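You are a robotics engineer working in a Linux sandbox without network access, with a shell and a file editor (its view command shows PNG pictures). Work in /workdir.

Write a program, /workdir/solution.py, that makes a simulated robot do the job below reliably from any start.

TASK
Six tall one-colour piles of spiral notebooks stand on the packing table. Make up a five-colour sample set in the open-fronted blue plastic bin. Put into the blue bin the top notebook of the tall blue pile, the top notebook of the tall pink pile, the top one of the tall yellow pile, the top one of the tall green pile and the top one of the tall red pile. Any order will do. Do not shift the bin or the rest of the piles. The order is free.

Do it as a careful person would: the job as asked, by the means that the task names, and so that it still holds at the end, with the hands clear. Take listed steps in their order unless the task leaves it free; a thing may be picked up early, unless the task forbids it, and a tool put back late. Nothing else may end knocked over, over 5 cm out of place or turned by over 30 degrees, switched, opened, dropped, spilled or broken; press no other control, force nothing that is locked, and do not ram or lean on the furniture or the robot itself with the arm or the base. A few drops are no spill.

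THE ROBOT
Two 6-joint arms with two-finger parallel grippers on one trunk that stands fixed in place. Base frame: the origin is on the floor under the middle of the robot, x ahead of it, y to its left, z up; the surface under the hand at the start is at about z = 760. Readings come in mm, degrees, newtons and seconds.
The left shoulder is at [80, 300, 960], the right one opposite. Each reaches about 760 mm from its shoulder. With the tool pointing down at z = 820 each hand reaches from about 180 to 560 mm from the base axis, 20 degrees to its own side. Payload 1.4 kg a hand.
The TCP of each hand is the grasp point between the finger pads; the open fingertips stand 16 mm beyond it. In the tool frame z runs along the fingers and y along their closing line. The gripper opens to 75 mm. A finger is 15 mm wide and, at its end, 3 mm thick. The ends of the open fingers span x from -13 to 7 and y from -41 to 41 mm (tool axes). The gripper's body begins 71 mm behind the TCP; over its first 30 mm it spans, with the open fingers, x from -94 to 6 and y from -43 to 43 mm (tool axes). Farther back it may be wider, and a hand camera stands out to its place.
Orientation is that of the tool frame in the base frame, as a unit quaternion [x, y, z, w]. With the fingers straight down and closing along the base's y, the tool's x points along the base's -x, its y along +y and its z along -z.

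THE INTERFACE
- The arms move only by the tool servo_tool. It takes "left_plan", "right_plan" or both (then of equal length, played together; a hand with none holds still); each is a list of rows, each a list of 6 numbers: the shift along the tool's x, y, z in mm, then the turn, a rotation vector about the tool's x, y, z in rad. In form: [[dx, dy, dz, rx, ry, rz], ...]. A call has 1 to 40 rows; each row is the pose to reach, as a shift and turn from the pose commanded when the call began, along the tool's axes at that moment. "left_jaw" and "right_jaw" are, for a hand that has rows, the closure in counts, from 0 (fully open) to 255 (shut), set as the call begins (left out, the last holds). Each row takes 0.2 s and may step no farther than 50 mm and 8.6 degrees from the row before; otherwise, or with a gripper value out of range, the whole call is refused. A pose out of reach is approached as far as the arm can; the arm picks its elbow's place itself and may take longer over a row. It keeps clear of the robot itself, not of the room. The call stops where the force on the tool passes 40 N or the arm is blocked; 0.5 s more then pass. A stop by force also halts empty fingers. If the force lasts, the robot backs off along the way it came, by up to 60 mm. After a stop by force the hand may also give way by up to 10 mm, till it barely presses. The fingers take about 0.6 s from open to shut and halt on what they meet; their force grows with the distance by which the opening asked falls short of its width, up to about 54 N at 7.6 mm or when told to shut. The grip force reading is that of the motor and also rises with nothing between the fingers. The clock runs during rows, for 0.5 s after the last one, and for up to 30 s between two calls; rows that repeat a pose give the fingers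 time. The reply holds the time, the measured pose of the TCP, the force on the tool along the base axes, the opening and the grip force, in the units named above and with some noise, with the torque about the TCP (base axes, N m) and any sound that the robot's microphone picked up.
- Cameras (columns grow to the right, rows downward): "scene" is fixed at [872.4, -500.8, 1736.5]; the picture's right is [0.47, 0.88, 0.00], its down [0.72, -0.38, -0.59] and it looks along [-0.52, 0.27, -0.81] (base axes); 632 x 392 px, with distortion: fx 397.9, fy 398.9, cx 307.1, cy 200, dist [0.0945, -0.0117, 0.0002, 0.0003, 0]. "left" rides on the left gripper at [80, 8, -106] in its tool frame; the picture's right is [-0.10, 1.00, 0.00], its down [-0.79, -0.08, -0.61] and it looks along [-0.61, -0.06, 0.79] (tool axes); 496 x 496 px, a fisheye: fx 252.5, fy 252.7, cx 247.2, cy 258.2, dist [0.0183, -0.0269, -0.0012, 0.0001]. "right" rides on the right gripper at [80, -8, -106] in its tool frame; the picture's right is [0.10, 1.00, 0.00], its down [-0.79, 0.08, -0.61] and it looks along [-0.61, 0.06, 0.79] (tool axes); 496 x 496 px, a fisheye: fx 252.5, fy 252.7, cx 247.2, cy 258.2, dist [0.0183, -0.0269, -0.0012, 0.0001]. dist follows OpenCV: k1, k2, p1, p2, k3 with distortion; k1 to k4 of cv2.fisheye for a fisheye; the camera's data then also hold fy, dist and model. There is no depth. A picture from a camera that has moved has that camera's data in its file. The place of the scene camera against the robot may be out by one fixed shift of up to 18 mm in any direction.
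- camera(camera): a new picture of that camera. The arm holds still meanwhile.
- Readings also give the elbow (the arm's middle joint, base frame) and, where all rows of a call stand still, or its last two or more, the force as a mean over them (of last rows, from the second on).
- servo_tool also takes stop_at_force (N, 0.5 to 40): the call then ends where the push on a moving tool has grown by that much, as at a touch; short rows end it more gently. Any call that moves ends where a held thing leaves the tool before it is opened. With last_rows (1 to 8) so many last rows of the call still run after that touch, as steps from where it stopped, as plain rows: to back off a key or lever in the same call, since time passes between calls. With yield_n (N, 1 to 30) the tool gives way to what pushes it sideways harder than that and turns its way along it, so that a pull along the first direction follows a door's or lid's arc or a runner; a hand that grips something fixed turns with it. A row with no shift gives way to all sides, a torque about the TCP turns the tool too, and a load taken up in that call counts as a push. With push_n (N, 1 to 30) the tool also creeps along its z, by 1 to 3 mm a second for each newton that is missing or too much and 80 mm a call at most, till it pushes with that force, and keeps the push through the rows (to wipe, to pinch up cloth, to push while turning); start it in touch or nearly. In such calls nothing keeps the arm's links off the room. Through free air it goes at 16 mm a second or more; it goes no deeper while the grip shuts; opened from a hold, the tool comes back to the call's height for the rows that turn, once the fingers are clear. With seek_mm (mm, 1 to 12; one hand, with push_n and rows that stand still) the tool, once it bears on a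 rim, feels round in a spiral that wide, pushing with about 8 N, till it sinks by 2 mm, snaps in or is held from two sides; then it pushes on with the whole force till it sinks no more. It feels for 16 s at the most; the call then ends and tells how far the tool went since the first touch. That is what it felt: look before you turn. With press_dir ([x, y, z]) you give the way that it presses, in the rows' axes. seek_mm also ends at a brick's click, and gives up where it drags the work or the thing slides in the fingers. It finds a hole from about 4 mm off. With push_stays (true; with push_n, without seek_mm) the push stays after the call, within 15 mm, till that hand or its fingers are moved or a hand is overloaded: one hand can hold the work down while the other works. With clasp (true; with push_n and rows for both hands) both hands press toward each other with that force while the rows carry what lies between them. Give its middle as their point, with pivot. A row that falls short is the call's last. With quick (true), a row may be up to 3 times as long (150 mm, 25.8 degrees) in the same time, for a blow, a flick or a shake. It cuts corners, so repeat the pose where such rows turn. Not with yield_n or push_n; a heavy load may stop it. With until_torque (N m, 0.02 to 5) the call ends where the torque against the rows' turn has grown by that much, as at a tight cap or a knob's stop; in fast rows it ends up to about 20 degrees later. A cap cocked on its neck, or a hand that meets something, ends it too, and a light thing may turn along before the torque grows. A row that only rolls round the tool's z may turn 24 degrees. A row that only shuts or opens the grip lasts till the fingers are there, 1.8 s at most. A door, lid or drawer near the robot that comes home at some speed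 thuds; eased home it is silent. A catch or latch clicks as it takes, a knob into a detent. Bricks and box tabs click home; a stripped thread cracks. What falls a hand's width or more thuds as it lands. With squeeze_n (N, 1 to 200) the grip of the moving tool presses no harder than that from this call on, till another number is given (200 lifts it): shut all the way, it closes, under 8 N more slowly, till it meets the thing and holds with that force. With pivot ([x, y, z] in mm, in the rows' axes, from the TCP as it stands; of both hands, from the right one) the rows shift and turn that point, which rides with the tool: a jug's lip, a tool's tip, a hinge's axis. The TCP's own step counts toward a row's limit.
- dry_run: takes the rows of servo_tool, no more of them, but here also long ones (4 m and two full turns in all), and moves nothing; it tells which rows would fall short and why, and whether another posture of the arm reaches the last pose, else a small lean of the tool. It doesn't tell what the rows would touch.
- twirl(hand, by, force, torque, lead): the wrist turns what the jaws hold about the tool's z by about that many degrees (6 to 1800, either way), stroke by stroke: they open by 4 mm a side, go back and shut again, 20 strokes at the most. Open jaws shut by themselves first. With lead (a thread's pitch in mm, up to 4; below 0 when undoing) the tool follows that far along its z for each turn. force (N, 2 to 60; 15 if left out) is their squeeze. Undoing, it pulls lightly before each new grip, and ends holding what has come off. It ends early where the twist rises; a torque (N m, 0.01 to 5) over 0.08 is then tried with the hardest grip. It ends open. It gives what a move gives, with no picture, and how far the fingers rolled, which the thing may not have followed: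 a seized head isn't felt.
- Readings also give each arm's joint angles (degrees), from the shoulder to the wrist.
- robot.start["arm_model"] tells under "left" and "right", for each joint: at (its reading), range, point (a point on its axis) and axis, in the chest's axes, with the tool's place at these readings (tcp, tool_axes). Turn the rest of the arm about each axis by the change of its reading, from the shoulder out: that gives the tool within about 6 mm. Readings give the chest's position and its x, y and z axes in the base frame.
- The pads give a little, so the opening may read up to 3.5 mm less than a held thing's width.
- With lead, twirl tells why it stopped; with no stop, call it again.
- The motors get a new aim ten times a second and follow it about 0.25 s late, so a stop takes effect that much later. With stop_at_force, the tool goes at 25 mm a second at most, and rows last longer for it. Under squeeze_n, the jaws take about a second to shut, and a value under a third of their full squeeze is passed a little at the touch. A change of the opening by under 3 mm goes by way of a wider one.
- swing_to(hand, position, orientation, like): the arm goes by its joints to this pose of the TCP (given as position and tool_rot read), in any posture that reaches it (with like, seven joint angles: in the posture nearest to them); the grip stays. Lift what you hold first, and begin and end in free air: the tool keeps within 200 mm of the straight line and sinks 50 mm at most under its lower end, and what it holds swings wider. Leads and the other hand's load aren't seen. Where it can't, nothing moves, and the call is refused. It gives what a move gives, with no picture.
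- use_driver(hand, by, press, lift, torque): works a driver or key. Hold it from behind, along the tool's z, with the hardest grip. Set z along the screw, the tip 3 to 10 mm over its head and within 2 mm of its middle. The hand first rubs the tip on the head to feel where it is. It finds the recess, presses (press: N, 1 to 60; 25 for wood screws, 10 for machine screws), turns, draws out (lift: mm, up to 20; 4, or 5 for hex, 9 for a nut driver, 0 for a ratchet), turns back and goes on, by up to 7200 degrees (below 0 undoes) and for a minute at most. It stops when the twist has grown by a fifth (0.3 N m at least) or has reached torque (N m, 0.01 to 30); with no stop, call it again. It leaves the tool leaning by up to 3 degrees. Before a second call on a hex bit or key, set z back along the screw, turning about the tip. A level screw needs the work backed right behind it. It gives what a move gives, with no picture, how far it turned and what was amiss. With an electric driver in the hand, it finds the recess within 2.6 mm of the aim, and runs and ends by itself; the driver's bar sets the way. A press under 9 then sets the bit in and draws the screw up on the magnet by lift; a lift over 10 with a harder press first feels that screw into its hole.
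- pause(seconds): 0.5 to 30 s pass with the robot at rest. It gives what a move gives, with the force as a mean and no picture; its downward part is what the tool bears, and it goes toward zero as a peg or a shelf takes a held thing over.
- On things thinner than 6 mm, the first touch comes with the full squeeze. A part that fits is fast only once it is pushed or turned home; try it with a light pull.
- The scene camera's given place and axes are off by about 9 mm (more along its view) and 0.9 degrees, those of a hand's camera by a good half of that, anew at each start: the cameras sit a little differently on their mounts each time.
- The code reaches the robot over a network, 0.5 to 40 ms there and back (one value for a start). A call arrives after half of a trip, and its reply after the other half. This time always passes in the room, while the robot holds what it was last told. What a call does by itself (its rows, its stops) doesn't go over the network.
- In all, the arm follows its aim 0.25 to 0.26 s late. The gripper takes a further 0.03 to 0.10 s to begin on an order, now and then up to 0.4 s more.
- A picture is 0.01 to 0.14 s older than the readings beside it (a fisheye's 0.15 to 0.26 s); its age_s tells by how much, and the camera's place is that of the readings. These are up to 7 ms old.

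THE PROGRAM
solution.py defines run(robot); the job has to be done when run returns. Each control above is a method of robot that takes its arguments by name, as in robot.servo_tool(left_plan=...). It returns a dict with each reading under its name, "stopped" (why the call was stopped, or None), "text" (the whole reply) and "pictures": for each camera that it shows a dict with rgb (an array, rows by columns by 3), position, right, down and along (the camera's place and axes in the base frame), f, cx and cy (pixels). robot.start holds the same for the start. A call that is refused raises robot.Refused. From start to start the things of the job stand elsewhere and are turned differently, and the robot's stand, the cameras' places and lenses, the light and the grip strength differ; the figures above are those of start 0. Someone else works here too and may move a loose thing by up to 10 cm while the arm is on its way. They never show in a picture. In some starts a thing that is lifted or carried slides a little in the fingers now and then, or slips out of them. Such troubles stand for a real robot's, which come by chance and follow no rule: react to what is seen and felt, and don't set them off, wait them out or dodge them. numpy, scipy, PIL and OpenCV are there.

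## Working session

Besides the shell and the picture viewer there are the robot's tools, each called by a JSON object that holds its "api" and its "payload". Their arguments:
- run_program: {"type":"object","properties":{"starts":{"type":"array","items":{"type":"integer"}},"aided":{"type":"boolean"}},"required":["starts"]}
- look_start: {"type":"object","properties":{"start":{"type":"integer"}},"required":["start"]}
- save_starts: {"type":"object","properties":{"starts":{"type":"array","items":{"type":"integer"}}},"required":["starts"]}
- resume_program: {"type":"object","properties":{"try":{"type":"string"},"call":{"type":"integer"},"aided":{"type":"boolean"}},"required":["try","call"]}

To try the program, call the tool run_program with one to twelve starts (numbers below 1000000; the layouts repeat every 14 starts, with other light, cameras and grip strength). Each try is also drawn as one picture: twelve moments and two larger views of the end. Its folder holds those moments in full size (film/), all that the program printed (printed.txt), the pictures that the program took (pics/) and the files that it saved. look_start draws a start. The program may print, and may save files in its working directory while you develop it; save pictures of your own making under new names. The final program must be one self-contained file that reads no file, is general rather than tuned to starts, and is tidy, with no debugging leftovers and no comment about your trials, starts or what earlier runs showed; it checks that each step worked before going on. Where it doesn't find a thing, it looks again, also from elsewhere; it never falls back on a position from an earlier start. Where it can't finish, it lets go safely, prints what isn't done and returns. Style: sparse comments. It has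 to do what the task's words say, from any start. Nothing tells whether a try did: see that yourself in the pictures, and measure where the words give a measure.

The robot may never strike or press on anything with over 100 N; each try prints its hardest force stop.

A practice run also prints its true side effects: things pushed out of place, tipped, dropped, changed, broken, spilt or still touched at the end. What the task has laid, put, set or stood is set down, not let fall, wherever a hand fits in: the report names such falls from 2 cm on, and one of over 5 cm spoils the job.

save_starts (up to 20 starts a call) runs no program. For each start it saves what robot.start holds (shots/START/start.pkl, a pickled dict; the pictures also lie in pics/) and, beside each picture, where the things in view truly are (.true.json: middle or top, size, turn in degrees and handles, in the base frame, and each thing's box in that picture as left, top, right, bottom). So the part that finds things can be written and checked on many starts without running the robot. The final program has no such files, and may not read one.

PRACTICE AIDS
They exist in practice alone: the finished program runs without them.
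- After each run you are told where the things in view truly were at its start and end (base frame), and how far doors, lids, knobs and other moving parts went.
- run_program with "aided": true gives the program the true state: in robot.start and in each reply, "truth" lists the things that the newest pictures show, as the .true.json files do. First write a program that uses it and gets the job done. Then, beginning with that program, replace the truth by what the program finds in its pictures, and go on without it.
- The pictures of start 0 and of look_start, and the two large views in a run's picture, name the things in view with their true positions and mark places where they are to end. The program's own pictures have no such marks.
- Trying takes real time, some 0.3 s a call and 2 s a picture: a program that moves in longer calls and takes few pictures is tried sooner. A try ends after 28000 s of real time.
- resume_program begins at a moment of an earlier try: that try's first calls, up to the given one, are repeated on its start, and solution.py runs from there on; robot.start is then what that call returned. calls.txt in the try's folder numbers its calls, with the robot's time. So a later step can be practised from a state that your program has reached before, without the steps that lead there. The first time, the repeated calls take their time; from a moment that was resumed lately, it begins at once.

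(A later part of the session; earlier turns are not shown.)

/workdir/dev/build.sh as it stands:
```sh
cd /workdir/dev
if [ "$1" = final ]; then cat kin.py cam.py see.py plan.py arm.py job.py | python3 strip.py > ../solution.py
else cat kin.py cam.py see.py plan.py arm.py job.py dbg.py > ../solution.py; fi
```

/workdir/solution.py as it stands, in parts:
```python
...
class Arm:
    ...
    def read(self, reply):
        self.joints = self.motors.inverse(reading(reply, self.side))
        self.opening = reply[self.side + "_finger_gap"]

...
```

```bash
cd /workdir && sed -n 980,1310p solution.py
```

```text
    def in_sight(T):
        return sample(view.free, view.project(apply(T, bin_walls()))).mean() > 0.5

    spread = [60, 60, 15, 3, 3, 40] if view.fisheye else [60, 60, 10, 1, 1, 40]
    fits = [best_bin(view, [pose(turn(UP, heading), spot) for heading in range(0, 360, 30)], spread)
            for spot in blue_spots(view) if possible(spot, 80)]
    return max([(T, score) for T, score in fits if score and possible(T[:3, 3], 0) and in_sight(T)],
               key=lambda fit: fit[1], default=(None, 0.0))


@contextmanager
def reported(what):
    try:
        yield
    except Setback as setback:
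        print(f"{what}: {setback}")


class Job:
    def __init__(self, robot):
        self.robot = robot
        self.arms = [Arm(robot, "left"), Arm(robot, "right")]
        self.active = None
        self.bin, self.hover, self.stack = None, None, []
        self.books, self.from_afar, self.tried = {}, set(), []
        self.waiting, self.done = list(HUES), []
        self.lifted_from = {}
        self.lookouts = cycle(product(self.arms, (15, -20, -55)))

    def scene(self):
        return View(self.robot.camera(camera="scene")["pictures"]["scene"])

    def boxes(self):
        return pile_boxes(self.books.values()) + [CHEST]

    def travel(self, arm, goal):
        if self.active is not arm:
            self.park()
        self.active = arm
        arm.travel(goal, self.boxes() + [TABLES] + ([] if self.bin is None else [bin_block(self.bin, 20)]))

    def park(self):
        if self.active:
            self.travel(self.active, self.active.rest)
        self.active = None

    def views(self, hands_only):
        """Pictures from one place after another; the hands go on from where their last search ended."""
        if not hands_only:
            self.park()
            yield self.scene()
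        for arm, yaw in islice(self.lookouts, 6):
            if arm.load is None:
                self.travel(arm, arm.lookout(yaw))
                yield arm.look()

    def survey(self):
        for arm in self.arms:
            self.active = arm
            arm.way_out = [shift(0, 0, 90) @ arm.now]
            self.park()
        view = self.scene()
        self.books = find_piles(view)
        self.from_afar = set(self.books)
        T, score = bin_anywhere(view, self.books)
        if score > 0.55:
            self.bin = standing(T)

    def find_bin(self, hands_only=False):
        for view in self.views(hands_only):
            T, score = bin_anywhere(view, self.books)
            if score > 0.55:
                self.bin = standing(T)
                return view
        raise Setback("the bin is nowhere to be seen")

    def find_pile(self, colour):
        for view in self.views(hands_only=False):
            found = find_piles(view)
            if colour in found and (colour not in self.books or gap(found[colour], self.books[colour])[0] > 40):
                self.books = found | self.books | {colour: found[colour]}
                return
        raise Setback("its pile is nowhere to be seen")

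    def see_bin(self, arm, guess, radius):
        view = arm.look()
        T, score = bin_near(view, guess, radius, [10, 10, 3, 0.6, 0.6, 4] if arm.sightings else [30, 30, 12, 3, 3, 10])
        if score < 0.5:
            T, score = bin_anywhere(view, self.books)
        if score < 0.5:
            self.find_bin(hands_only=not arm.sightings)
            raise Setback("the bin was not where it had seemed to be")
        far, angle = gap(T, guess)
        same = angle < 12 and far < (40 if arm.sightings else 80)
        T = arm.learn(T, self.bin if same else standing(T), np.array([20, 20, 4, 2, 2, 4]))
        view.T = arm.now @ arm.camera.mount
        self.bin = standing(T)
        return T, view

    def choose(self, colour):
        """The arm, grasp and placing that suit both this notebook and the bin best."""
        boxes, places = self.boxes(), {}
        best, least = None, np.inf
        for (base, grasp), arm in product(GRASPS, self.arms):
            base += 1.5 * (self.active not in (None, arm))
            base += 2 * sum((c == colour and a is arm) * (1 + (g == grasp)) for c, a, g in self.tried)
            if base >= least or arm.holds():
                continue
            cost = base + pick_cost(arm.kin, self.books[colour], grasp, boxes + [bin_block(self.bin, 20)])
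            key = arm, grasp.side, grasp.skew
            if cost < least and key not in places:
                places[key] = best_place(arm.kin, self.bin, self.stack, hold(grasp), boxes, least - base)
            if cost < least and places[key][0] and cost + places[key][2] < least:
                best, least = (arm, grasp, places[key][1]), cost + places[key][2]
        if best is None:
            found = find_piles(self.find_bin(hands_only=True))
            self.books |= {c: found[c] for c in self.from_afar & found.keys()}
            raise Setback("no arm reaches both the notebook and the bin")
        return best

    def approach(self, colour):
        """Brings a hand above the notebook and finds it there."""
        if self.bin is None:
            self.find_bin()
        if colour not in self.books:
            self.find_pile(colour)
        for _ in range(5):
            guess = self.books[colour]
            arm, grasp, placing = self.choose(colour)
            self.hover = placing.hover
            if not arm.sightings:
                self.travel(arm, shift(0, 0, 20) @ self.hover)
                self.see_bin(arm, self.bin, 90)
                continue
            self.travel(arm, pick_poses(guess, grasp).above)
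            view = arm.look()
            book, score = notebook_near(view, colour, guess, 60)
            if score < 0.62:
                book, score = notebook_near(view, colour, guess, 160)
            if score < 0.62:
                self.tried.append((colour, arm, grasp))
                self.find_pile(colour)
                continue
            if gap(guess, book)[0] < 70:
                book = arm.learn(book, guess, np.array([20, 20, 12, 3, 3, 5]))
                view.T = arm.now @ arm.camera.mount
            self.update_piles(view, colour, book)
            if gap(guess, book)[0] < 50 and pick_cost(arm.kin, book, grasp, [bin_block(self.bin, 10)]) < 7:
                return arm, grasp, book
        raise Setback("no steady view of the notebook")

    def update_piles(self, view, colour, book):
        error = shift(*(book - self.books[colour])[:2, 3])
        if colour in self.from_afar and np.linalg.norm(error[:3, 3]) < 60:
            for other in self.from_afar:
                self.books[other] = error @ self.books[other]
        self.from_afar.discard(colour)
        self.books[colour] = levelled(book)
        for other in HUES.keys() - self.books.keys():
            T, score = notebook_near(view, other, levelled(book), 250)
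            if score > 0.55 and side_by_side(book, T):
                self.books[other] = levelled(T)

    def sight(self, arm, colour, book):
        view = arm.look()
        seen, score = fit_notebook(view, colour, book, [10, 10, 10, 3, 3, 4])
        if score < 0.74:
            seen, score = max((seen, score), notebook_near(view, colour, book, 45), key=lambda fit: fit[1])
        if score < 0.65:
            raise Setback("lost sight of the notebook")
        return seen

    def one_layer_down(self, colour, book):
        """Whether this is the notebook that lay under one that has been lifted and lost."""
        if colour not in self.lifted_from:
            return False
        arm, joints, relative = self.lifted_from[colour]
        ahead, _, above = apply(inv(levelled(arm.kin.forward(joints) @ relative)), book[:3, 3])
        return above < -LAYER / 2 and ahead > 0

    def pinch(self, colour):
        """Creeps up on the notebook, looking again at each stop, and shuts the fingers on its near end."""
        arm, grasp, book = self.approach(colour)
        self.tried.append((colour, arm, grasp))
        for stage, within, steady in (("before", 4, 14), ("edge", 2, 7)):
            for _ in range(3):
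                poses = pick_poses(book, grasp)
                arm.way_out = [shift(*-8 * book[:3, 0]) @ poses.before, poses.above]
                arm.settle(getattr(poses, stage), within, step=5 * within)
                book, before = self.sight(arm, colour, book), book
                if gap(book, before)[0] < steady:
                    break
            else:
                raise Setback("the notebook shows in a new place each time")
        if self.one_layer_down(colour, book):
            self.waiting.remove(colour)
            raise Setback("the notebook is no longer on its pile")
        sighting = arm, arm.joints, inv(arm.now) @ book
        for _ in range(2):
            poses = pick_poses(book, grasp)
            arm.settle(poses.under, 2.5, step=8)
            pushed = apply(inv(book) @ self.sight(arm, colour, book), NEAR_EDGE) - NEAR_EDGE
            if pushed[0] > 10 or abs(pushed[2]) > 6:
                raise Setback("the finger did not get under the notebook")
            if pushed[0] < 3.5:
                break
            book = book @ shift(min(pushed[0], 6))
        arm.way_out.insert(0, poses.under)
        arm.settle(poses.shut, 3, step=8)
        arm.grip(255)
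        if arm.opening > THICK and not arm.holds():
            arm.grip(0)
            raise Setback("the fingers met more than one notebook")
        arm.way_out = [poses.lifted, poses.away]
        if not arm.holds():
            raise Setback("the fingers missed the notebook")
        self.tried.pop()
        self.lifted_from[colour] = sighting
        arm.load, arm.way_in = hold(grasp), [arm.kin.inverse(T) for T in poses]
        return arm

    def lift(self, colour):
        for _ in range(LIFTS):
            arm = self.pinch(colour)
            with reported(colour):
                arm.withdraw()
            if arm.holds():
                return arm
        raise Setback("the notebook keeps slipping out of the fingers")

    def put_back(self, arm):
        poses = Pick(*map(arm.kin.forward, arm.way_in))
        self.travel(arm, poses.away)
        arm.settle(poses.lifted, 4)
        arm.settle(poses.shut, 3, step=8)
        arm.grip(0)
        arm.load, arm.way_out = None, [poses.under, poses.before, poses.above]

    def placing(self, arm, bin_):
        lean, poses, _ = best_place(arm.kin, bin_, self.stack, arm.load, self.boxes())
        if poses is None:
            raise Setback("this hand does not get into the bin")
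        return lean, poses

    def place(self, arm):
        """Stands the notebook in the bin, loosens the grip and lets the notebook down on the lower finger."""
        self.travel(arm, self.placing(arm, self.bin)[1].hover)
        bin_, _ = self.see_bin(arm, self.bin, 90)
        lean, poses = self.placing(arm, bin_)
        if gap(arm.now, poses.hover)[0] > 45:
            self.travel(arm, poses.hover)
            bin_, _ = self.see_bin(arm, bin_, 0)
            poses = place_poses(arm.kin, bin_, self.stack, arm.load, lean, self.boxes())[0] or poses
        arm.settle(poses.hover, 6)
        self.hover, arm.way_out = poses.hover, [poses.hover]
        arm.settle(poses.low, 5)
        close, _ = self.see_bin(arm, bin_, 0)
        if gap(close, bin_)[0] > 25:
            raise Setback("the bin has moved")
        poses = place_poses(arm.kin, close, self.stack, arm.load, lean, self.boxes())[0] or poses
        arm.way_out.insert(0, poses.low)
        arm.settle(shift(0, 0, 16) @ poses.down, 3, step=10)
        arm.glide(shift(0, 0, 6) @ poses.down, step=4)
        lag, sag = arm.lag, arm.sag
        with reported("setting down"):
            arm.glide(poses.deepest, step=3)
        arm.sag = sag
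        arm.glide(poses.loose, step=4, lag=lag, jaw=200)
        arm.load, arm.way_out = None, poses.out
        self.stack.append(shift(15 * lean.way) @ poses.lying)
        arm.grip(0, 3)
        if poses.lay:
            arm.glide(*poses.lay, step=8)

    def lies_in_bin(self, arm, colour):
        for rise in (0, 40, 80):
            with reported("looking into the bin"):
                if gap(arm.now, shift(0, 0, rise) @ self.hover)[0] > 25:
                    self.travel(arm, shift(0, 0, rise) @ self.hover)
                bin_, view = self.see_bin(arm, self.bin, 45)
                if area_in_bin(view, colour, bin_) > 25:
                    return True
        return False

    def transfer(self, colour):
        arm = self.lift(colour)
        placed = len(self.stack)
        for _ in range(TRIES):
            with reported(colour):
                self.place(arm)
            if not arm.holds():
                break
        else:
            return self.put_back(arm)
        if len(self.stack) > placed:
            self.waiting.remove(colour)
        arm.withdraw()
        if not self.lies_in_bin(arm, colour):
            raise Setback("the notebook does not show in the bin")
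        self.done.append(colour)
        if colour in self.waiting:
            self.waiting.remove(colour)
            self.stack.append(shift(0, 0, BIN_FLOOR + LAYER * (len(self.stack) + 1)))

    def work(self):
        tries = dict.fromkeys(HUES, 0)
        while any(tries[colour] < TRIES for colour in self.waiting):
            colour = min(self.waiting, key=lambda c: (tries[c], c not in self.books))
            tries[colour] += 1
            with reported(colour):
                self.transfer(colour)

    def finish(self):
        for arm in self.arms:
            if arm.holds():
                with reported("putting back"):
                    self.put_back(arm)
        with reported("parking"):
            self.park()
        missing = [colour for colour in HUES if colour not in self.done]
        print("Not seen in the bin: " + ", ".join(missing) if missing else "All five notebooks lie in the bin.")


def run(robot):
    job = Job(robot)
    with reported("surveying"):
        job.survey()
    job.work()
    job.finish()
```

```bash
cd /workdir/dev && python3 - <<'E'
s=open('job.py').read()
old="    except Setback as setback:\n        print(f\"{what}: {setback}\")"
assert s.count(old)==1
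s=s.replace(old,"    except (Setback, np.linalg.LinAlgError, cv2.error) as setback:\n        print(f\"{what}: {setback}\")")
open('job.py','w').write(s)
E
sh build.sh final && python3 lint.py && grep -n "truth" ../solution.py; cp ../solution.py final1.py
```

```text
1308 lines; long: []
[] False
```

{"api": "run_program", "payload": {"starts": [143,145,146,147,148,149,150,152,153,154,155,156]}}

```text
start 143: the program ran to its end; ended at 223 s after 138 calls; force stops 0; side effects: none; picture: runs/020_start143/film.png
truly, at the start (base frame, mm): spiral notebook middle [715.0, -75.0, 906.0], turned 90.0 degrees; parts bin middle [399.0, 61.0, 822.0], turned -113.0 degrees; spiral notebook middle [720.0, 28.0, 906.0], turned 90.0 degrees; spiral notebook middle [715.0, 142.0, 896.0], turned 90.0 degrees; spiral notebook middle [719.0, 372.0, 924.0], turned 90.0 degrees; spiral notebook middle [714.0, 262.0, 916.0], turned 90.0 degrees; far ear of the mailer box flap middle [572.0, -299.0, 826.0], turned to 0.0 degrees (shut 95.0, open 0.0); mailer box flap middle [681.0, -295.0, 826.0], turned to 0.1 degrees (shut 100.0, open 0.0); wrapped exercise book pack middle [696.0, -382.0, 854.0], turned -68.0 degrees; exercise book middle [688.0, -407.0, 832.0], turned -70.0 degrees; notebook cover middle [714.0, 267.0, 919.0], turned to -0.0 degrees (shut 0.0, open 185.0); notebook cover middle [719.0, 376.0, 928.0], turned to -0.0 degrees (shut 0.0, open 185.0); spiral notebook middle [732.0, 278.0, 896.0], turned -90.0 degrees; notebook cover middle [732.0, 273.0, 900.0], turned to -0.0 degrees (shut 0.0, open 185.0); stiff spiral notebook middle [733.0, 277.0, 878.0], turned -88.0 degrees; mailer box lid middle [696.0, -451.0, 826.0], turned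 to -0.0 degrees (shut 0.0, open 170.0)
truly, at the end (base frame, mm): parts bin middle [399.0, 61.0, 822.0], turned -113.0 degrees; spiral notebook middle [445.0, 61.0, 779.0], turned 61.0 degrees; spiral notebook middle [446.0, 63.0, 789.0], turned 59.0 degrees; spiral notebook middle [448.0, 57.0, 811.0], turned 67.0 degrees; spiral notebook middle [452.0, 68.0, 799.0], turned 66.0 degrees; far ear of the mailer box flap middle [572.0, -299.0, 826.0], turned to 0.0 degrees (shut 95.0, open 0.0); wrapped exercise book pack middle [696.0, -382.0, 854.0], turned -68.0 degrees; exercise book middle [688.0, -407.0, 832.0], turned -70.0 degrees; mailer box lid middle [696.0, -451.0, 826.0], turned to -0.0 degrees (shut 0.0, open 170.0); binding coil middle [689.0, 658.0, 886.0], turned -176.0 degrees; notebook cover middle [744.0, 373.0, 918.0], turned to -0.0 degrees (shut 0.0, open 185.0); spiral notebook middle [744.0, 385.0, 905.0], turned -94.0 degrees; spiral notebook middle [743.0, 368.0, 913.0], turned 86.0 degrees; stiff spiral notebook middle [743.0, 369.0, 896.0], turned 88.0 degrees; mailer box flap middle [681.0, -295.0, 826.0], turned to 0.1 degrees (shut 100.0, open 0.0); stiff spiral notebook middle [746.0, 385.0, 888.0], turned -94.0 degrees
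truly, parts that move: far ear of the mailer box flap turns from 95 (shut) to 0 (open) degrees: 0 at the start, 0 to 0 on the way, 0 at the end; mailer box flap turns from 100 (shut) to 0 (open) degrees: 0.1 at the start, 0.1 to 0.1 on the way, 0.1 at the end; notebook cover turns from 0 (shut) to 185 (open) degrees: -0 at the start, -0 to -0 on the way, -0 at the end; notebook cover turns from 0 (shut) to 185 (open) degrees: -0 at the start, -0 to -0 on the way, -0 at the end; notebook cover turns from 0 (shut) to 185 (open) degrees: -0 at the start, -0 to -0 on the way, -0 at the end; mailer box lid turns from 0 (shut) to 170 (open) degrees: -0 at the start, -0 to -0 on the way, -0 at the end; notebook cover turns from 0 (shut) to 185 (open) degrees: -0 at the start, -0 to -0 on the way, -0 at the end; notebook cover turns from 0 (shut) to 185 (open) degrees: -0 at the start, -0 to -0 on the way, -0 at the end
All five notebooks lie in the bin.

start 145: the program ran to its end; ended at 222 s after 136 calls; force stops 0; side effects: none; picture: runs/020_start145/film.png
truly, at the start (base frame, mm): spiral notebook middle [765.0, -25.0, 906.0], turned 90.0 degrees; parts bin middle [434.0, 160.0, 822.0], turned -89.0 degrees; spiral notebook middle [770.0, 78.0, 906.0], turned 90.0 degrees; spiral notebook middle [765.0, 192.0, 896.0], turned 90.0 degrees; spiral notebook middle [769.0, 422.0, 924.0], turned 90.0 degrees; spiral notebook middle [764.0, 312.0, 916.0], turned 90.0 degrees; far ear of the mailer box flap middle [622.0, -249.0, 826.0], turned to 0.0 degrees (shut 95.0, open 0.0); mailer box flap middle [731.0, -245.0, 826.0], turned to 0.1 degrees (shut 100.0, open 0.0); exercise book middle [738.0, -357.0, 832.0], turned -70.0 degrees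; wrapped exercise book pack middle [746.0, -332.0, 854.0], turned -68.0 degrees; mailer box lid middle [746.0, -401.0, 826.0], turned to -0.0 degrees (shut 0.0, open 170.0); notebook cover middle [764.0, 317.0, 919.0], turned to -0.0 degrees (shut 0.0, open 185.0); mailer box middle [746.0, -398.0, 792.0], turned 95.0 degrees; notebook cover middle [765.0, 196.0, 900.0], turned to -0.0 degrees (shut 0.0, open 185.0); spiral notebook middle [782.0, 328.0, 896.0], turned -90.0 degrees; stiff spiral notebook middle [783.0, 327.0, 878.0], turned -88.0 degrees
truly, at the end (base frame, mm): parts bin middle [438.0, 160.0, 822.0], turned -89.0 degrees; spiral notebook middle [480.0, 171.0, 789.0], turned 86.0 degrees; spiral notebook middle [481.0, 190.0, 807.0], turned 91.0 degrees; spiral notebook middle [485.0, 183.0, 798.0], turned 90.0 degrees; notebook cover middle [481.0, 195.0, 811.0], turned to -0.0 degrees (shut 0.0, open 185.0); notebook cover middle [485.0, 188.0, 801.0], turned to -0.0 degrees (shut 0.0, open 185.0); notebook cover middle [480.0, 176.0, 793.0], turned to -0.0 degrees (shut 0.0, open 185.0); far ear of the mailer box flap middle [622.0, -249.0, 826.0], turned to 0.0 degrees (shut 95.0, open 0.0)
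truly, parts that move: far ear of the mailer box flap turns from 95 (shut) to 0 (open) degrees: 0 at the start, 0 to 0 on the way, 0 at the end; mailer box flap turns from 100 (shut) to 0 (open) degrees: 0.1 at the start, 0.1 to 0.1 on the way, 0.1 at the end; mailer box lid turns from 0 (shut) to 170 (open) degrees: -0 at the start, -0 to -0 on the way, -0 at the end; notebook cover turns from 0 (shut) to 185 (open) degrees: -0 at the start, -0 to -0 on the way, -0 at the end; notebook cover turns from 0 (shut) to 185 (open) degrees: -0 at the start, -0 to -0 on the way, -0 at the end; notebook cover turns from 0 (shut) to 185 (open) degrees: -0 at the start, -0 to -0 on the way, -0 at the end; notebook cover turns from 0 (shut) to 185 (open) degrees: -0 at the start, -0 to -0 on the way, -0 at the end; notebook cover turns from 0 (shut) to 185 (open) degrees: -0 at the start, -0 to -0 on the way, -0 at the end
All five notebooks lie in the bin.

start 146: the program ran to its end; ended at 239 s after 136 calls; force stops 0; side effects: none; picture: runs/020_start146/film.png
truly, at the start (base frame, mm): spiral notebook middle [715.0, -75.0, 906.0], turned 90.0 degrees; parts bin middle [418.0, 184.0, 822.0], turned -33.0 degrees; spiral notebook middle [720.0, 28.0, 906.0], turned 90.0 degrees; spiral notebook middle [715.0, 142.0, 896.0], turned 90.0 degrees; spiral notebook middle [719.0, 372.0, 924.0], turned 90.0 degrees; spiral notebook middle [714.0, 262.0, 916.0], turned 90.0 degrees; far ear of the mailer box flap middle [572.0, -299.0, 826.0], turned to 0.0 degrees (shut 95.0, open 0.0); mailer box flap middle [681.0, -295.0, 826.0], turned to 0.1 degrees (shut 100.0, open 0.0); wrapped exercise book pack middle [696.0, -382.0, 854.0], turned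 -68.0 degrees; exercise book middle [688.0, -407.0, 832.0], turned -70.0 degrees; notebook cover middle [714.0, 267.0, 919.0], turned to -0.0 degrees (shut 0.0, open 185.0); notebook cover middle [719.0, 376.0, 928.0], turned to -0.0 degrees (shut 0.0, open 185.0); spiral notebook middle [732.0, 278.0, 896.0], turned -90.0 degrees; notebook cover middle [732.0, 273.0, 900.0], turned to -0.0 degrees (shut 0.0, open 185.0); stiff spiral notebook middle [733.0, 277.0, 878.0], turned -88.0 degrees; stiff spiral notebook middle [735.0, 261.0, 887.0], turned 91.0 degrees
truly, at the end (base frame, mm): parts bin middle [418.0, 184.0, 822.0], turned -33.0 degrees; spiral notebook middle [441.0, 223.0, 790.0], turned 144.0 degrees; spiral notebook middle [433.0, 227.0, 809.0], turned 143.0 degrees; notebook cover middle [428.0, 231.0, 812.0], turned to -0.0 degrees (shut 0.0, open 185.0); notebook cover middle [421.0, 236.0, 801.0], turned to -0.0 degrees (shut 0.0, open 185.0); far ear of the mailer box flap middle [572.0, -299.0, 826.0], turned to 0.0 degrees (shut 95.0, open 0.0); notebook cover middle [424.0, 233.0, 773.0], turned to -0.0 degrees (shut 0.0, open 185.0); wrapped exercise book pack middle [696.0, -382.0, 854.0], turned -68.0 degrees; exercise book middle [688.0, -407.0, 832.0], turned -70.0 degrees; mailer box lid middle [696.0, -451.0, 826.0], turned to -0.0 degrees (shut 0.0, open 170.0); notebook cover middle [744.0, 373.0, 918.0], turned to -0.0 degrees (shut 0.0, open 185.0); binding coil middle [689.0, 658.0, 886.0], turned -176.0 degrees; notebook cover middle [744.0, 381.0, 909.0], turned to -0.0 degrees (shut 0.0, open 185.0); spiral notebook middle [744.0, 386.0, 905.0], turned -94.0 degrees; spiral notebook middle [743.0, 369.0, 913.0], turned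 86.0 degrees; stiff spiral notebook middle [743.0, 370.0, 896.0], turned 88.0 degrees
truly, parts that move: far ear of the mailer box flap turns from 95 (shut) to 0 (open) degrees: 0 at the start, 0 to 0 on the way, 0 at the end; mailer box flap turns from 100 (shut) to 0 (open) degrees: 0.1 at the start, 0.1 to 0.1 on the way, 0.1 at the end; notebook cover turns from 0 (shut) to 185 (open) degrees: -0 at the start, -0 to -0 on the way, -0 at the end; notebook cover turns from 0 (shut) to 185 (open) degrees: -0 at the start, -0 to -0 on the way, -0 at the end; notebook cover turns from 0 (shut) to 185 (open) degrees: -0 at the start, -0 to -0 on the way, -0 at the end; mailer box lid turns from 0 (shut) to 170 (open) degrees: -0 at the start, -0 to -0 on the way, -0 at the end; notebook cover turns from 0 (shut) to 185 (open) degrees: -0 at the start, -0 to -0 on the way, -0 at the end; notebook cover turns from 0 (shut) to 185 (open) degrees: -0 at the start, -0 to -0 on the way, -0 at the end
All five notebooks lie in the bin.

start 147: the program ran to its end; ended at 226 s after 138 calls; force stops 0; side effects: blue bin was pushed out of place; picture: runs/020_start147/film.png
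truly, at the start (base frame, mm): spiral notebook middle [715.0, -25.0, 906.0], turned 90.0 degrees; parts bin middle [457.0, 362.0, 822.0], turned 100.0 degrees; spiral notebook middle [720.0, 78.0, 906.0], turned 90.0 degrees; spiral notebook middle [715.0, 192.0, 896.0], turned 90.0 degrees; spiral notebook middle [719.0, 422.0, 924.0], turned 90.0 degrees; spiral notebook middle [714.0, 312.0, 916.0], turned 90.0 degrees; far ear of the mailer box flap middle [572.0, -249.0, 826.0], turned to 0.0 degrees (shut 95.0, open 0.0); mailer box flap middle [681.0, -245.0, 826.0], turned to 0.1 degrees (shut 100.0, open 0.0); exercise book middle [688.0, -357.0, 832.0], turned -70.0 degrees; wrapped exercise book pack middle [696.0, -332.0, 854.0], turned -68.0 degrees; notebook cover middle [714.0, 317.0, 919.0], turned to -0.0 degrees (shut 0.0, open 185.0); mailer box lid middle [696.0, -401.0, 826.0], turned to -0.0 degrees (shut 0.0, open 170.0); mailer box middle [696.0, -398.0, 792.0], turned 95.0 degrees; notebook cover middle [715.0, 196.0, 900.0], turned to -0.0 degrees (shut 0.0, open 185.0); notebook cover middle [732.0, 323.0, 900.0], turned to -0.0 degrees (shut 0.0, open 185.0); spiral notebook middle [732.0, 328.0, 896.0], turned -90.0 degrees
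truly, at the end (base frame, mm): parts bin middle [395.0, 350.0, 822.0], turned 103.0 degrees; spiral notebook middle [431.0, 374.0, 810.0], turned 105.0 degrees; notebook cover middle [430.0, 379.0, 814.0], turned to -0.0 degrees (shut 0.0, open 185.0); notebook cover middle [428.0, 386.0, 803.0], turned to -0.0 degrees (shut 0.0, open 185.0); notebook cover middle [417.0, 389.0, 793.0], turned to -0.0 degrees (shut 0.0, open 185.0); far ear of the mailer box flap middle [572.0, -249.0, 826.0], turned to 0.0 degrees (shut 95.0, open 0.0); exercise book middle [688.0, -357.0, 832.0], turned -70.0 degrees; mailer box lid middle [696.0, -401.0, 826.0], turned to -0.0 degrees (shut 0.0, open 170.0); notebook cover middle [744.0, 423.0, 918.0], turned to -0.0 degrees (shut 0.0, open 185.0); wrapped exercise book pack middle [696.0, -332.0, 854.0], turned -68.0 degrees; spiral notebook middle [743.0, 418.0, 913.0], turned 86.0 degrees; notebook cover middle [744.0, 430.0, 909.0], turned to -0.0 degrees (shut 0.0, open 185.0); spiral notebook middle [744.0, 435.0, 905.0], turned -94.0 degrees; stiff spiral notebook middle [743.0, 419.0, 896.0], turned 88.0 degrees; stiff spiral notebook middle [746.0, 435.0, 888.0], turned -94.0 degrees; spiral notebook middle [732.0, 329.0, 896.0], turned -90.0 degrees
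truly, parts that move: far ear of the mailer box flap turns from 95 (shut) to 0 (open) degrees: 0 at the start, 0 to 0 on the way, 0 at the end; mailer box flap turns from 100 (shut) to 0 (open) degrees: 0.1 at the start, 0.1 to 0.1 on the way, 0.1 at the end; notebook cover turns from 0 (shut) to 185 (open) degrees: -0 at the start, -0 to -0 on the way, -0 at the end; mailer box lid turns from 0 (shut) to 170 (open) degrees: -0 at the start, -0 to -0 on the way, -0 at the end; notebook cover turns from 0 (shut) to 185 (open) degrees: -0 at the start, -0 to -0 on the way, -0 at the end; notebook cover turns from 0 (shut) to 185 (open) degrees: -0 at the start, -0 to -0 on the way, -0 at the end; notebook cover turns from 0 (shut) to 185 (open) degrees: -0 at the start, -0 to -0 on the way, -0 at the end; notebook cover turns from 0 (shut) to 185 (open) degrees: -0 at the start, -0 to -0 on the way, -0 at the end
All five notebooks lie in the bin.

start 148: the program ran to its end; ended at 394 s after 166 calls; force stops 0; side effects: none; picture: runs/020_start148/film.png
truly, at the start (base frame, mm): spiral notebook middle [715.0, -75.0, 906.0], turned 90.0 degrees; parts bin middle [390.0, 99.0, 822.0], turned -45.0 degrees; spiral notebook middle [720.0, 28.0, 906.0], turned 90.0 degrees; spiral notebook middle [715.0, 142.0, 896.0], turned 90.0 degrees; spiral notebook middle [719.0, 372.0, 924.0], turned 90.0 degrees; spiral notebook middle [714.0, 262.0, 916.0], turned 90.0 degrees; far ear of the mailer box flap middle [572.0, -299.0, 826.0], turned to 0.0 degrees (shut 95.0, open 0.0); mailer box flap middle [681.0, -295.0, 826.0], turned to 0.1 degrees (shut 100.0, open 0.0); wrapped exercise book pack middle [696.0, -382.0, 854.0], turned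 -68.0 degrees; exercise book middle [688.0, -407.0, 832.0], turned -70.0 degrees; notebook cover middle [714.0, 267.0, 919.0], turned to -0.0 degrees (shut 0.0, open 185.0); notebook cover middle [719.0, 376.0, 928.0], turned to -0.0 degrees (shut 0.0, open 185.0); spiral notebook middle [732.0, 278.0, 896.0], turned -90.0 degrees; stiff spiral notebook middle [733.0, 277.0, 878.0], turned -88.0 degrees; stiff spiral notebook middle [735.0, 261.0, 887.0], turned 91.0 degrees; notebook cover middle [735.0, 267.0, 909.0], turned to -0.0 degrees (shut 0.0, open 185.0)
truly, at the end (base frame, mm): parts bin middle [390.0, 99.0, 822.0], turned -45.0 degrees; spiral notebook middle [407.0, 147.0, 779.0], turned 130.0 degrees; spiral notebook middle [715.0, 142.0, 896.0], turned 90.0 degrees; spiral notebook middle [407.0, 146.0, 798.0], turned 130.0 degrees; spiral notebook middle [419.0, 136.0, 790.0], turned 134.0 degrees; far ear of the mailer box flap middle [572.0, -299.0, 826.0], turned to 0.0 degrees (shut 95.0, open 0.0); notebook cover middle [403.0, 150.0, 802.0], turned to -0.0 degrees (shut 0.0, open 185.0); notebook cover middle [416.0, 140.0, 793.0], turned to -0.0 degrees (shut 0.0, open 185.0); wrapped exercise book pack middle [696.0, -382.0, 854.0], turned -68.0 degrees; exercise book middle [688.0, -407.0, 832.0], turned -70.0 degrees; mailer box lid middle [696.0, -451.0, 826.0], turned to -0.0 degrees (shut 0.0, open 170.0); notebook cover middle [744.0, 373.0, 918.0], turned to -0.0 degrees (shut 0.0, open 185.0); spiral notebook middle [744.0, 386.0, 905.0], turned -94.0 degrees; spiral notebook middle [743.0, 369.0, 913.0], turned 86.0 degrees; binding coil middle [689.0, 658.0, 886.0], turned -176.0 degrees; stiff spiral notebook middle [743.0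, 369.0, 896.0], turned 88.0 degrees
truly, parts that move: far ear of the mailer box flap turns from 95 (shut) to 0 (open) degrees: 0 at the start, 0 to 0 on the way, 0 at the end; mailer box flap turns from 100 (shut) to 0 (open) degrees: 0.1 at the start, 0.1 to 0.1 on the way, 0.1 at the end; notebook cover turns from 0 (shut) to 185 (open) degrees: -0 at the start, -0 to -0 on the way, -0 at the end; notebook cover turns from 0 (shut) to 185 (open) degrees: -0 at the start, -0 to -0 on the way, -0 at the end; notebook cover turns from 0 (shut) to 185 (open) degrees: -0 at the start, -0 to -0 on the way, -0 at the end; mailer box lid turns from 0 (shut) to 170 (open) degrees: -0 at the start, -0 to -0 on the way, -0 at the end; notebook cover turns from 0 (shut) to 185 (open) degrees: -0 at the start, -0 to -0 on the way, -0 at the end; near ear of the mailer box flap turns from 95 (shut) to 0 (open) degrees: 0 at the start, 0 to 0 on the way, 0 at the end
yellow: its pile is nowhere to be seen
yellow: its pile is nowhere to be seen
yellow: its pile is nowhere to be seen
Not seen in the bin: yellow

start 149: the program ran to its end; ended at 249 s after 138 calls; force stops 0; side effects: none; picture: runs/020_start149/film.png
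truly, at the start (base frame, mm): spiral notebook middle [715.0, -125.0, 906.0], turned 90.0 degrees; parts bin middle [392.0, 56.0, 822.0], turned 175.0 degrees; spiral notebook middle [720.0, -22.0, 906.0], turned 90.0 degrees; spiral notebook middle [715.0, 92.0, 896.0], turned 90.0 degrees; spiral notebook middle [719.0, 322.0, 924.0], turned 90.0 degrees; spiral notebook middle [714.0, 212.0, 916.0], turned 90.0 degrees; far ear of the mailer box flap middle [572.0, -349.0, 826.0], turned to 0.0 degrees (shut 95.0, open 0.0); mailer box flap middle [681.0, -345.0, 826.0], turned to 0.1 degrees (shut 100.0, open 0.0); notebook cover middle [719.0, 326.0, 928.0], turned to -0.0 degrees (shut 0.0, open 185.0); wrapped exercise book pack middle [696.0, -432.0, 854.0], turned -68.0 degrees; notebook cover middle [714.0, 217.0, 919.0], turned to -0.0 degrees (shut 0.0, open 185.0); exercise book middle [688.0, -457.0, 832.0], turned -70.0 degrees; spiral notebook middle [732.0, 228.0, 896.0], turned -90.0 degrees; stiff spiral notebook middle [733.0, 227.0, 878.0], turned -88.0 degrees; notebook cover middle [732.0, 223.0, 900.0], turned to -0.0 degrees (shut 0.0, open 185.0); stiff spiral notebook middle [743.0, 320.0, 896.0], turned 88.0 degrees
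truly, at the end (base frame, mm): spiral notebook middle [378.0, 102.0, 769.0], turned 170.0 degrees; parts bin middle [392.0, 56.0, 822.0], turned 175.0 degrees; spiral notebook middle [385.0, 99.0, 779.0], turned 169.0 degrees; spiral notebook middle [377.0, 101.0, 789.0], turned 169.0 degrees; spiral notebook middle [381.0, 5.0, 802.0], turned -5.0 degrees; spiral notebook middle [384.0, 11.0, 792.0], turned 6.0 degrees; far ear of the mailer box flap middle [572.0, -349.0, 826.0], turned to 0.0 degrees (shut 95.0, open 0.0); wrapped exercise book pack middle [696.0, -432.0, 854.0], turned -68.0 degrees; binding coil middle [689.0, 608.0, 886.0], turned -176.0 degrees; exercise book middle [688.0, -457.0, 832.0], turned -70.0 degrees; binding coil middle [704.0, 609.0, 886.0], turned -176.0 degrees; mailer box lid middle [696.0, -501.0, 826.0], turned to -0.0 degrees (shut 0.0, open 170.0); mailer box flap middle [681.0, -345.0, 826.0], turned to 0.1 degrees (shut 100.0, open 0.0); ream of copy paper middle [699.0, 617.0, 842.0], turned 93.0 degrees; notebook cover middle [771.0, 453.0, 944.0], turned to -0.0 degrees (shut 0.0, open 185.0); spiral notebook middle [771.0, 448.0, 940.0], turned 84.0 degrees
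truly, parts that move: far ear of the mailer box flap turns from 95 (shut) to 0 (open) degrees: 0 at the start, 0 to 0 on the way, 0 at the end; mailer box flap turns from 100 (shut) to 0 (open) degrees: 0.1 at the start, 0.1 to 0.1 on the way, 0.1 at the end; notebook cover turns from 0 (shut) to 185 (open) degrees: -0 at the start, -0 to -0 on the way, -0 at the end; notebook cover turns from 0 (shut) to 185 (open) degrees: -0 at the start, -0 to -0 on the way, -0 at the end; notebook cover turns from 0 (shut) to 185 (open) degrees: -0 at the start, -0 to -0 on the way, -0 at the end; notebook cover turns from 0 (shut) to 185 (open) degrees: -0 at the start, -0 to -0 on the way, -0 at the end; mailer box lid turns from 0 (shut) to 170 (open) degrees: -0 at the start, -0 to -0 on the way, -0 at the end; notebook cover turns from 0 (shut) to 185 (open) degrees: -0 at the start, -0 to -0 on the way, -0 at the end
All five notebooks lie in the bin.

start 150: the program ran to its end; ended at 236 s after 139 calls; force stops 0; side effects: none; picture: runs/020_start150/film.png
truly, at the start (base frame, mm): spiral notebook middle [417.0, -523.0, 906.0], turned 45.0 degrees; parts bin middle [344.0, -140.0, 822.0], turned 109.0 degrees; spiral notebook middle [494.0, -454.0, 906.0], turned 45.0 degrees; spiral notebook middle [570.0, -370.0, 896.0], turned 45.0 degrees; spiral notebook middle [736.0, -210.0, 924.0], turned 45.0 degrees; spiral notebook middle [654.0, -284.0, 916.0], turned 45.0 degrees; far ear of the mailer box flap middle [158.0, -581.0, 826.0], turned to 0.0 degrees (shut 95.0, open 0.0); mailer box flap middle [238.0, -655.0, 826.0], turned to 0.1 degrees (shut 100.0, open 0.0); wrapped exercise book pack middle [187.0, -727.0, 854.0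], turned -113.0 degrees; exercise book middle [163.0, -739.0, 832.0], turned -115.0 degrees; mailer box lid middle [138.0, -776.0, 826.0], turned to -0.0 degrees (shut 0.0, open 170.0); near ear of the mailer box flap middle [325.0, -719.0, 826.0], turned to 0.0 degrees (shut 95.0, open 0.0); mailer box middle [140.0, -774.0, 792.0], turned 50.0 degrees; notebook cover middle [420.0, -520.0, 910.0], turned to -0.0 degrees (shut 0.0, open 185.0); spiral notebook middle [432.0, -547.0, 895.0], turned 55.0 degrees; stiff spiral notebook middle [435.0, -545.0, 878.0], turned 55.0 degrees
truly, at the end (base frame, mm): parts bin middle [344.0, -140.0, 822.0], turned 109.0 degrees; spiral notebook middle [387.0, -133.0, 791.0], turned 116.0 degrees; spiral notebook middle [383.0, -114.0, 809.0], turned 109.0 degrees; spiral notebook middle [382.0, -122.0, 799.0], turned 119.0 degrees; notebook cover middle [434.0, -543.0, 900.0], turned to -0.0 degrees (shut 0.0, open 185.0); spiral notebook middle [431.0, -547.0, 896.0], turned 55.0 degrees; notebook cover middle [441.0, -537.0, 891.0], turned to -0.0 degrees (shut 0.0, open 185.0); spiral notebook middle [443.0, -533.0, 887.0], turned -123.0 degrees; stiff spiral notebook middle [435.0, -545.0, 878.0], turned 55.0 degrees; stiff spiral notebook middle [446.0, -532.0, 870.0], turned -124.0 degrees; stiff spiral notebook middle [438.0, -545.0, 861.0], turned 55.0 degrees; spiral notebook middle [513.0, -469.0, 896.0], turned 50.0 degrees; notebook cover middle [516.0, -465.0, 900.0], turned to -0.0 degrees (shut 0.0, open 185.0); stiff spiral notebook middle [449.0, -532.0, 852.0], turned -125.0 degrees; notebook cover middle [518.0, -459.0, 891.0], turned to -0.0 degrees (shut 0.0, open 185.0); stiff spiral notebook middle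 [514.0, -468.0, 878.0], turned 51.0 degrees
truly, parts that move: far ear of the mailer box flap turns from 95 (shut) to 0 (open) degrees: 0 at the start, 0 to 0 on the way, 0 at the end; mailer box flap turns from 100 (shut) to 0 (open) degrees: 0.1 at the start, 0.1 to 0.1 on the way, 0.1 at the end; mailer box lid turns from 0 (shut) to 170 (open) degrees: -0 at the start, -0 to -0 on the way, -0 at the end; near ear of the mailer box flap turns from 95 (shut) to 0 (open) degrees: 0 at the start, 0 to 0 on the way, 0 at the end; notebook cover turns from 0 (shut) to 185 (open) degrees: -0 at the start, -0 to -0 on the way, -0 at the end; notebook cover turns from 0 (shut) to 185 (open) degrees: -0 at the start, -0 to -0 on the way, -0 at the end; notebook cover turns from 0 (shut) to 185 (open) degrees: -0 at the start, -0 to -0 on the way, -0 at the end; notebook cover turns from 0 (shut) to 185 (open) degrees: -0 at the start, -0 to -0 on the way, -0 at the end
All five notebooks lie in the bin.

start 152: the program ran to its end; ended at 256 s after 137 calls; force stops 0; side effects: none; picture: runs/020_start152/film.png
truly, at the start (base frame, mm): spiral notebook middle [715.0, -175.0, 906.0], turned 90.0 degrees; parts bin middle [374.0, -140.0, 822.0], turned -173.0 degrees; spiral notebook middle [720.0, -72.0, 906.0], turned 90.0 degrees; spiral notebook middle [715.0, 42.0, 896.0], turned 90.0 degrees; spiral notebook middle [719.0, 272.0, 924.0], turned 90.0 degrees; spiral notebook middle [714.0, 162.0, 916.0], turned 90.0 degrees; far ear of the mailer box flap middle [572.0, -399.0, 826.0], turned to 0.0 degrees (shut 95.0, open 0.0); mailer box flap middle [681.0, -395.0, 826.0], turned to 0.1 degrees (shut 100.0, open 0.0); notebook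 cover middle [715.0, -170.0, 910.0], turned to -0.0 degrees (shut 0.0, open 185.0); wrapped exercise book pack middle [696.0, -482.0, 854.0], turned -68.0 degrees; spiral notebook middle [742.0, -181.0, 895.0], turned 100.0 degrees; stiff spiral notebook middle [743.0, -178.0, 878.0], turned 100.0 degrees; notebook cover middle [741.0, -177.0, 900.0], turned to -0.0 degrees (shut 0.0, open 185.0); stiff spiral notebook middle [745.0, -176.0, 861.0], turned 100.0 degrees; notebook cover middle [741.0, -168.0, 891.0], turned to -0.0 degrees (shut 0.0, open 185.0); stiff spiral notebook middle [746.0, -174.0, 843.0], turned 98.0 degrees
truly, at the end (base frame, mm): parts bin middle [374.0, -140.0, 822.0], turned -173.0 degrees; spiral notebook middle [355.0, -96.0, 780.0], turned -177.0 degrees; spiral notebook middle [343.0, -96.0, 789.0], turned -174.0 degrees; spiral notebook middle [368.0, -192.0, 801.0], turned 7.0 degrees; spiral notebook middle [375.0, -186.0, 792.0], turned 18.0 degrees; far ear of the mailer box flap middle [572.0, -399.0, 826.0], turned to 0.0 degrees (shut 95.0, open 0.0); notebook cover middle [373.0, -193.0, 805.0], turned to -0.0 degrees (shut 0.0, open 185.0); notebook cover middle [380.0, -186.0, 797.0], turned to -0.0 degrees (shut 0.0, open 185.0); wrapped exercise book pack middle [696.0, -482.0, 854.0], turned -68.0 degrees; exercise book middle [688.0, -507.0, 832.0], turned -70.0 degrees; mailer box flap middle [681.0, -395.0, 826.0], turned to 0.1 degrees (shut 100.0, open 0.0); mailer box lid middle [696.0, -551.0, 826.0], turned to -0.0 degrees (shut 0.0, open 170.0); notebook cover middle [338.0, -97.0, 793.0], turned to -0.0 degrees (shut 0.0, open 185.0); notebook cover middle [771.0, 403.0, 944.0], turned to -0.0 degrees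 (shut 0.0, open 185.0)
truly, parts that move: far ear of the mailer box flap turns from 95 (shut) to 0 (open) degrees: 0 at the start, 0 to 0 on the way, 0 at the end; mailer box flap turns from 100 (shut) to 0 (open) degrees: 0.1 at the start, 0.1 to 0.1 on the way, 0.1 at the end; notebook cover turns from 0 (shut) to 185 (open) degrees: -0 at the start, -0 to -0 on the way, -0 at the end; notebook cover turns from 0 (shut) to 185 (open) degrees: -0 at the start, -0 to -0 on the way, -0 at the end; notebook cover turns from 0 (shut) to 185 (open) degrees: -0 at the start, -0 to -0 on the way, -0 at the end; mailer box lid turns from 0 (shut) to 170 (open) degrees: -0 at the start, -0 to -0 on the way, -0 at the end; notebook cover turns from 0 (shut) to 185 (open) degrees: -0 at the start, -0 to -0 on the way, -0 at the end; notebook cover turns from 0 (shut) to 185 (open) degrees: -0 at the start, -0 to -0 on the way, -0 at the end
All five notebooks lie in the bin.

start 153: the program ran to its end; ended at 222 s after 138 calls; force stops 0; side effects: none; picture: runs/020_start153/film.png
truly, at the start (base frame, mm): spiral notebook middle [488.0, -594.0, 906.0], turned 45.0 degrees; parts bin middle [530.0, -47.0, 822.0], turned -133.0 degrees; spiral notebook middle [564.0, -525.0, 906.0], turned 45.0 degrees; spiral notebook middle [641.0, -441.0, 896.0], turned 45.0 degrees; spiral notebook middle [806.0, -281.0, 924.0], turned 45.0 degrees; spiral notebook middle [725.0, -355.0, 916.0], turned 45.0 degrees; far ear of the mailer box flap middle [228.0, -652.0, 826.0], turned to 0.0 degrees (shut 95.0, open 0.0); mailer box flap middle [309.0, -725.0, 826.0], turned to 0.1 degrees (shut 100.0, open 0.0); wrapped exercise book pack middle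 [257.0, -798.0, 854.0], turned -113.0 degrees; exercise book middle [234.0, -810.0, 832.0], turned -115.0 degrees; mailer box lid middle [209.0, -847.0, 826.0], turned to -0.0 degrees (shut 0.0, open 170.0); mailer box middle [211.0, -844.0, 792.0], turned 50.0 degrees; near ear of the mailer box flap middle [396.0, -790.0, 826.0], turned to 0.0 degrees (shut 95.0, open 0.0); notebook cover middle [491.0, -591.0, 910.0], turned to -0.0 degrees (shut 0.0, open 185.0); spiral notebook middle [502.0, -618.0, 895.0], turned 55.0 degrees; stiff spiral notebook middle [505.0, -616.0, 878.0], turned 55.0 degrees
truly, at the end (base frame, mm): parts bin middle [531.0, -47.0, 822.0], turned -133.0 degrees; spiral notebook middle [558.0, -86.0, 789.0], turned 49.0 degrees; spiral notebook middle [575.0, -67.0, 806.0], turned 47.0 degrees; spiral notebook middle [561.0, -78.0, 799.0], turned 55.0 degrees; notebook cover middle [505.0, -614.0, 900.0], turned to -0.0 degrees (shut 0.0, open 185.0); spiral notebook middle [502.0, -618.0, 896.0], turned 55.0 degrees; notebook cover middle [511.0, -608.0, 891.0], turned to -0.0 degrees (shut 0.0, open 185.0); spiral notebook middle [514.0, -604.0, 887.0], turned -123.0 degrees; stiff spiral notebook middle [505.0, -616.0, 878.0], turned 55.0 degrees; stiff spiral notebook middle [516.0, -603.0, 870.0], turned -124.0 degrees; spiral notebook middle [583.0, -539.0, 896.0], turned 50.0 degrees; notebook cover middle [586.0, -536.0, 900.0], turned to -0.0 degrees (shut 0.0, open 185.0); stiff spiral notebook middle [508.0, -616.0, 861.0], turned 55.0 degrees; notebook cover middle [589.0, -529.0, 891.0], turned to -0.0 degrees (shut 0.0, open 185.0); stiff spiral notebook middle [519.0, -603.0, 852.0], turned -125.0 degrees; spiral notebook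 middle [592.0, -525.0, 888.0], turned -130.0 degrees
truly, parts that move: far ear of the mailer box flap turns from 95 (shut) to 0 (open) degrees: 0 at the start, 0 to 0 on the way, 0 at the end; mailer box flap turns from 100 (shut) to 0 (open) degrees: 0.1 at the start, 0.1 to 0.1 on the way, 0.1 at the end; mailer box lid turns from 0 (shut) to 170 (open) degrees: -0 at the start, -0 to -0 on the way, -0 at the end; near ear of the mailer box flap turns from 95 (shut) to 0 (open) degrees: 0 at the start, 0 to 0 on the way, 0 at the end; notebook cover turns from 0 (shut) to 185 (open) degrees: -0 at the start, -0 to -0 on the way, -0 at the end; notebook cover turns from 0 (shut) to 185 (open) degrees: -0 at the start, -0 to -0 on the way, -0 at the end; notebook cover turns from 0 (shut) to 185 (open) degrees: -0 at the start, -0 to -0 on the way, -0 at the end; notebook cover turns from 0 (shut) to 185 (open) degrees: -0 at the start, -0 to -0 on the way, -0 at the end
All five notebooks lie in the bin.

start 154: the program ran to its end; ended at 278 s after 142 calls; force stops 0; side effects: none; picture: runs/020_start154/film.png
truly, at the start (base frame, mm): spiral notebook middle [417.0, -523.0, 906.0], turned 45.0 degrees; parts bin middle [425.0, 8.0, 822.0], turned -159.0 degrees; spiral notebook middle [494.0, -454.0, 906.0], turned 45.0 degrees; spiral notebook middle [570.0, -370.0, 896.0], turned 45.0 degrees; spiral notebook middle [736.0, -210.0, 924.0], turned 45.0 degrees; spiral notebook middle [654.0, -284.0, 916.0], turned 45.0 degrees; far ear of the mailer box flap middle [158.0, -581.0, 826.0], turned to 0.0 degrees (shut 95.0, open 0.0); mailer box flap middle [238.0, -655.0, 826.0], turned to 0.1 degrees (shut 100.0, open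 0.0); wrapped exercise book pack middle [187.0, -727.0, 854.0], turned -113.0 degrees; exercise book middle [163.0, -739.0, 832.0], turned -115.0 degrees; notebook cover middle [420.0, -520.0, 910.0], turned to -0.0 degrees (shut 0.0, open 185.0); near ear of the mailer box flap middle [325.0, -719.0, 826.0], turned to 0.0 degrees (shut 95.0, open 0.0); mailer box lid middle [138.0, -776.0, 826.0], turned to -0.0 degrees (shut 0.0, open 170.0); spiral notebook middle [432.0, -547.0, 895.0], turned 55.0 degrees; stiff spiral notebook middle [435.0, -545.0, 878.0], turned 55.0 degrees; notebook cover middle [434.0, -543.0, 900.0], turned to -0.0 degrees (shut 0.0, open 185.0)
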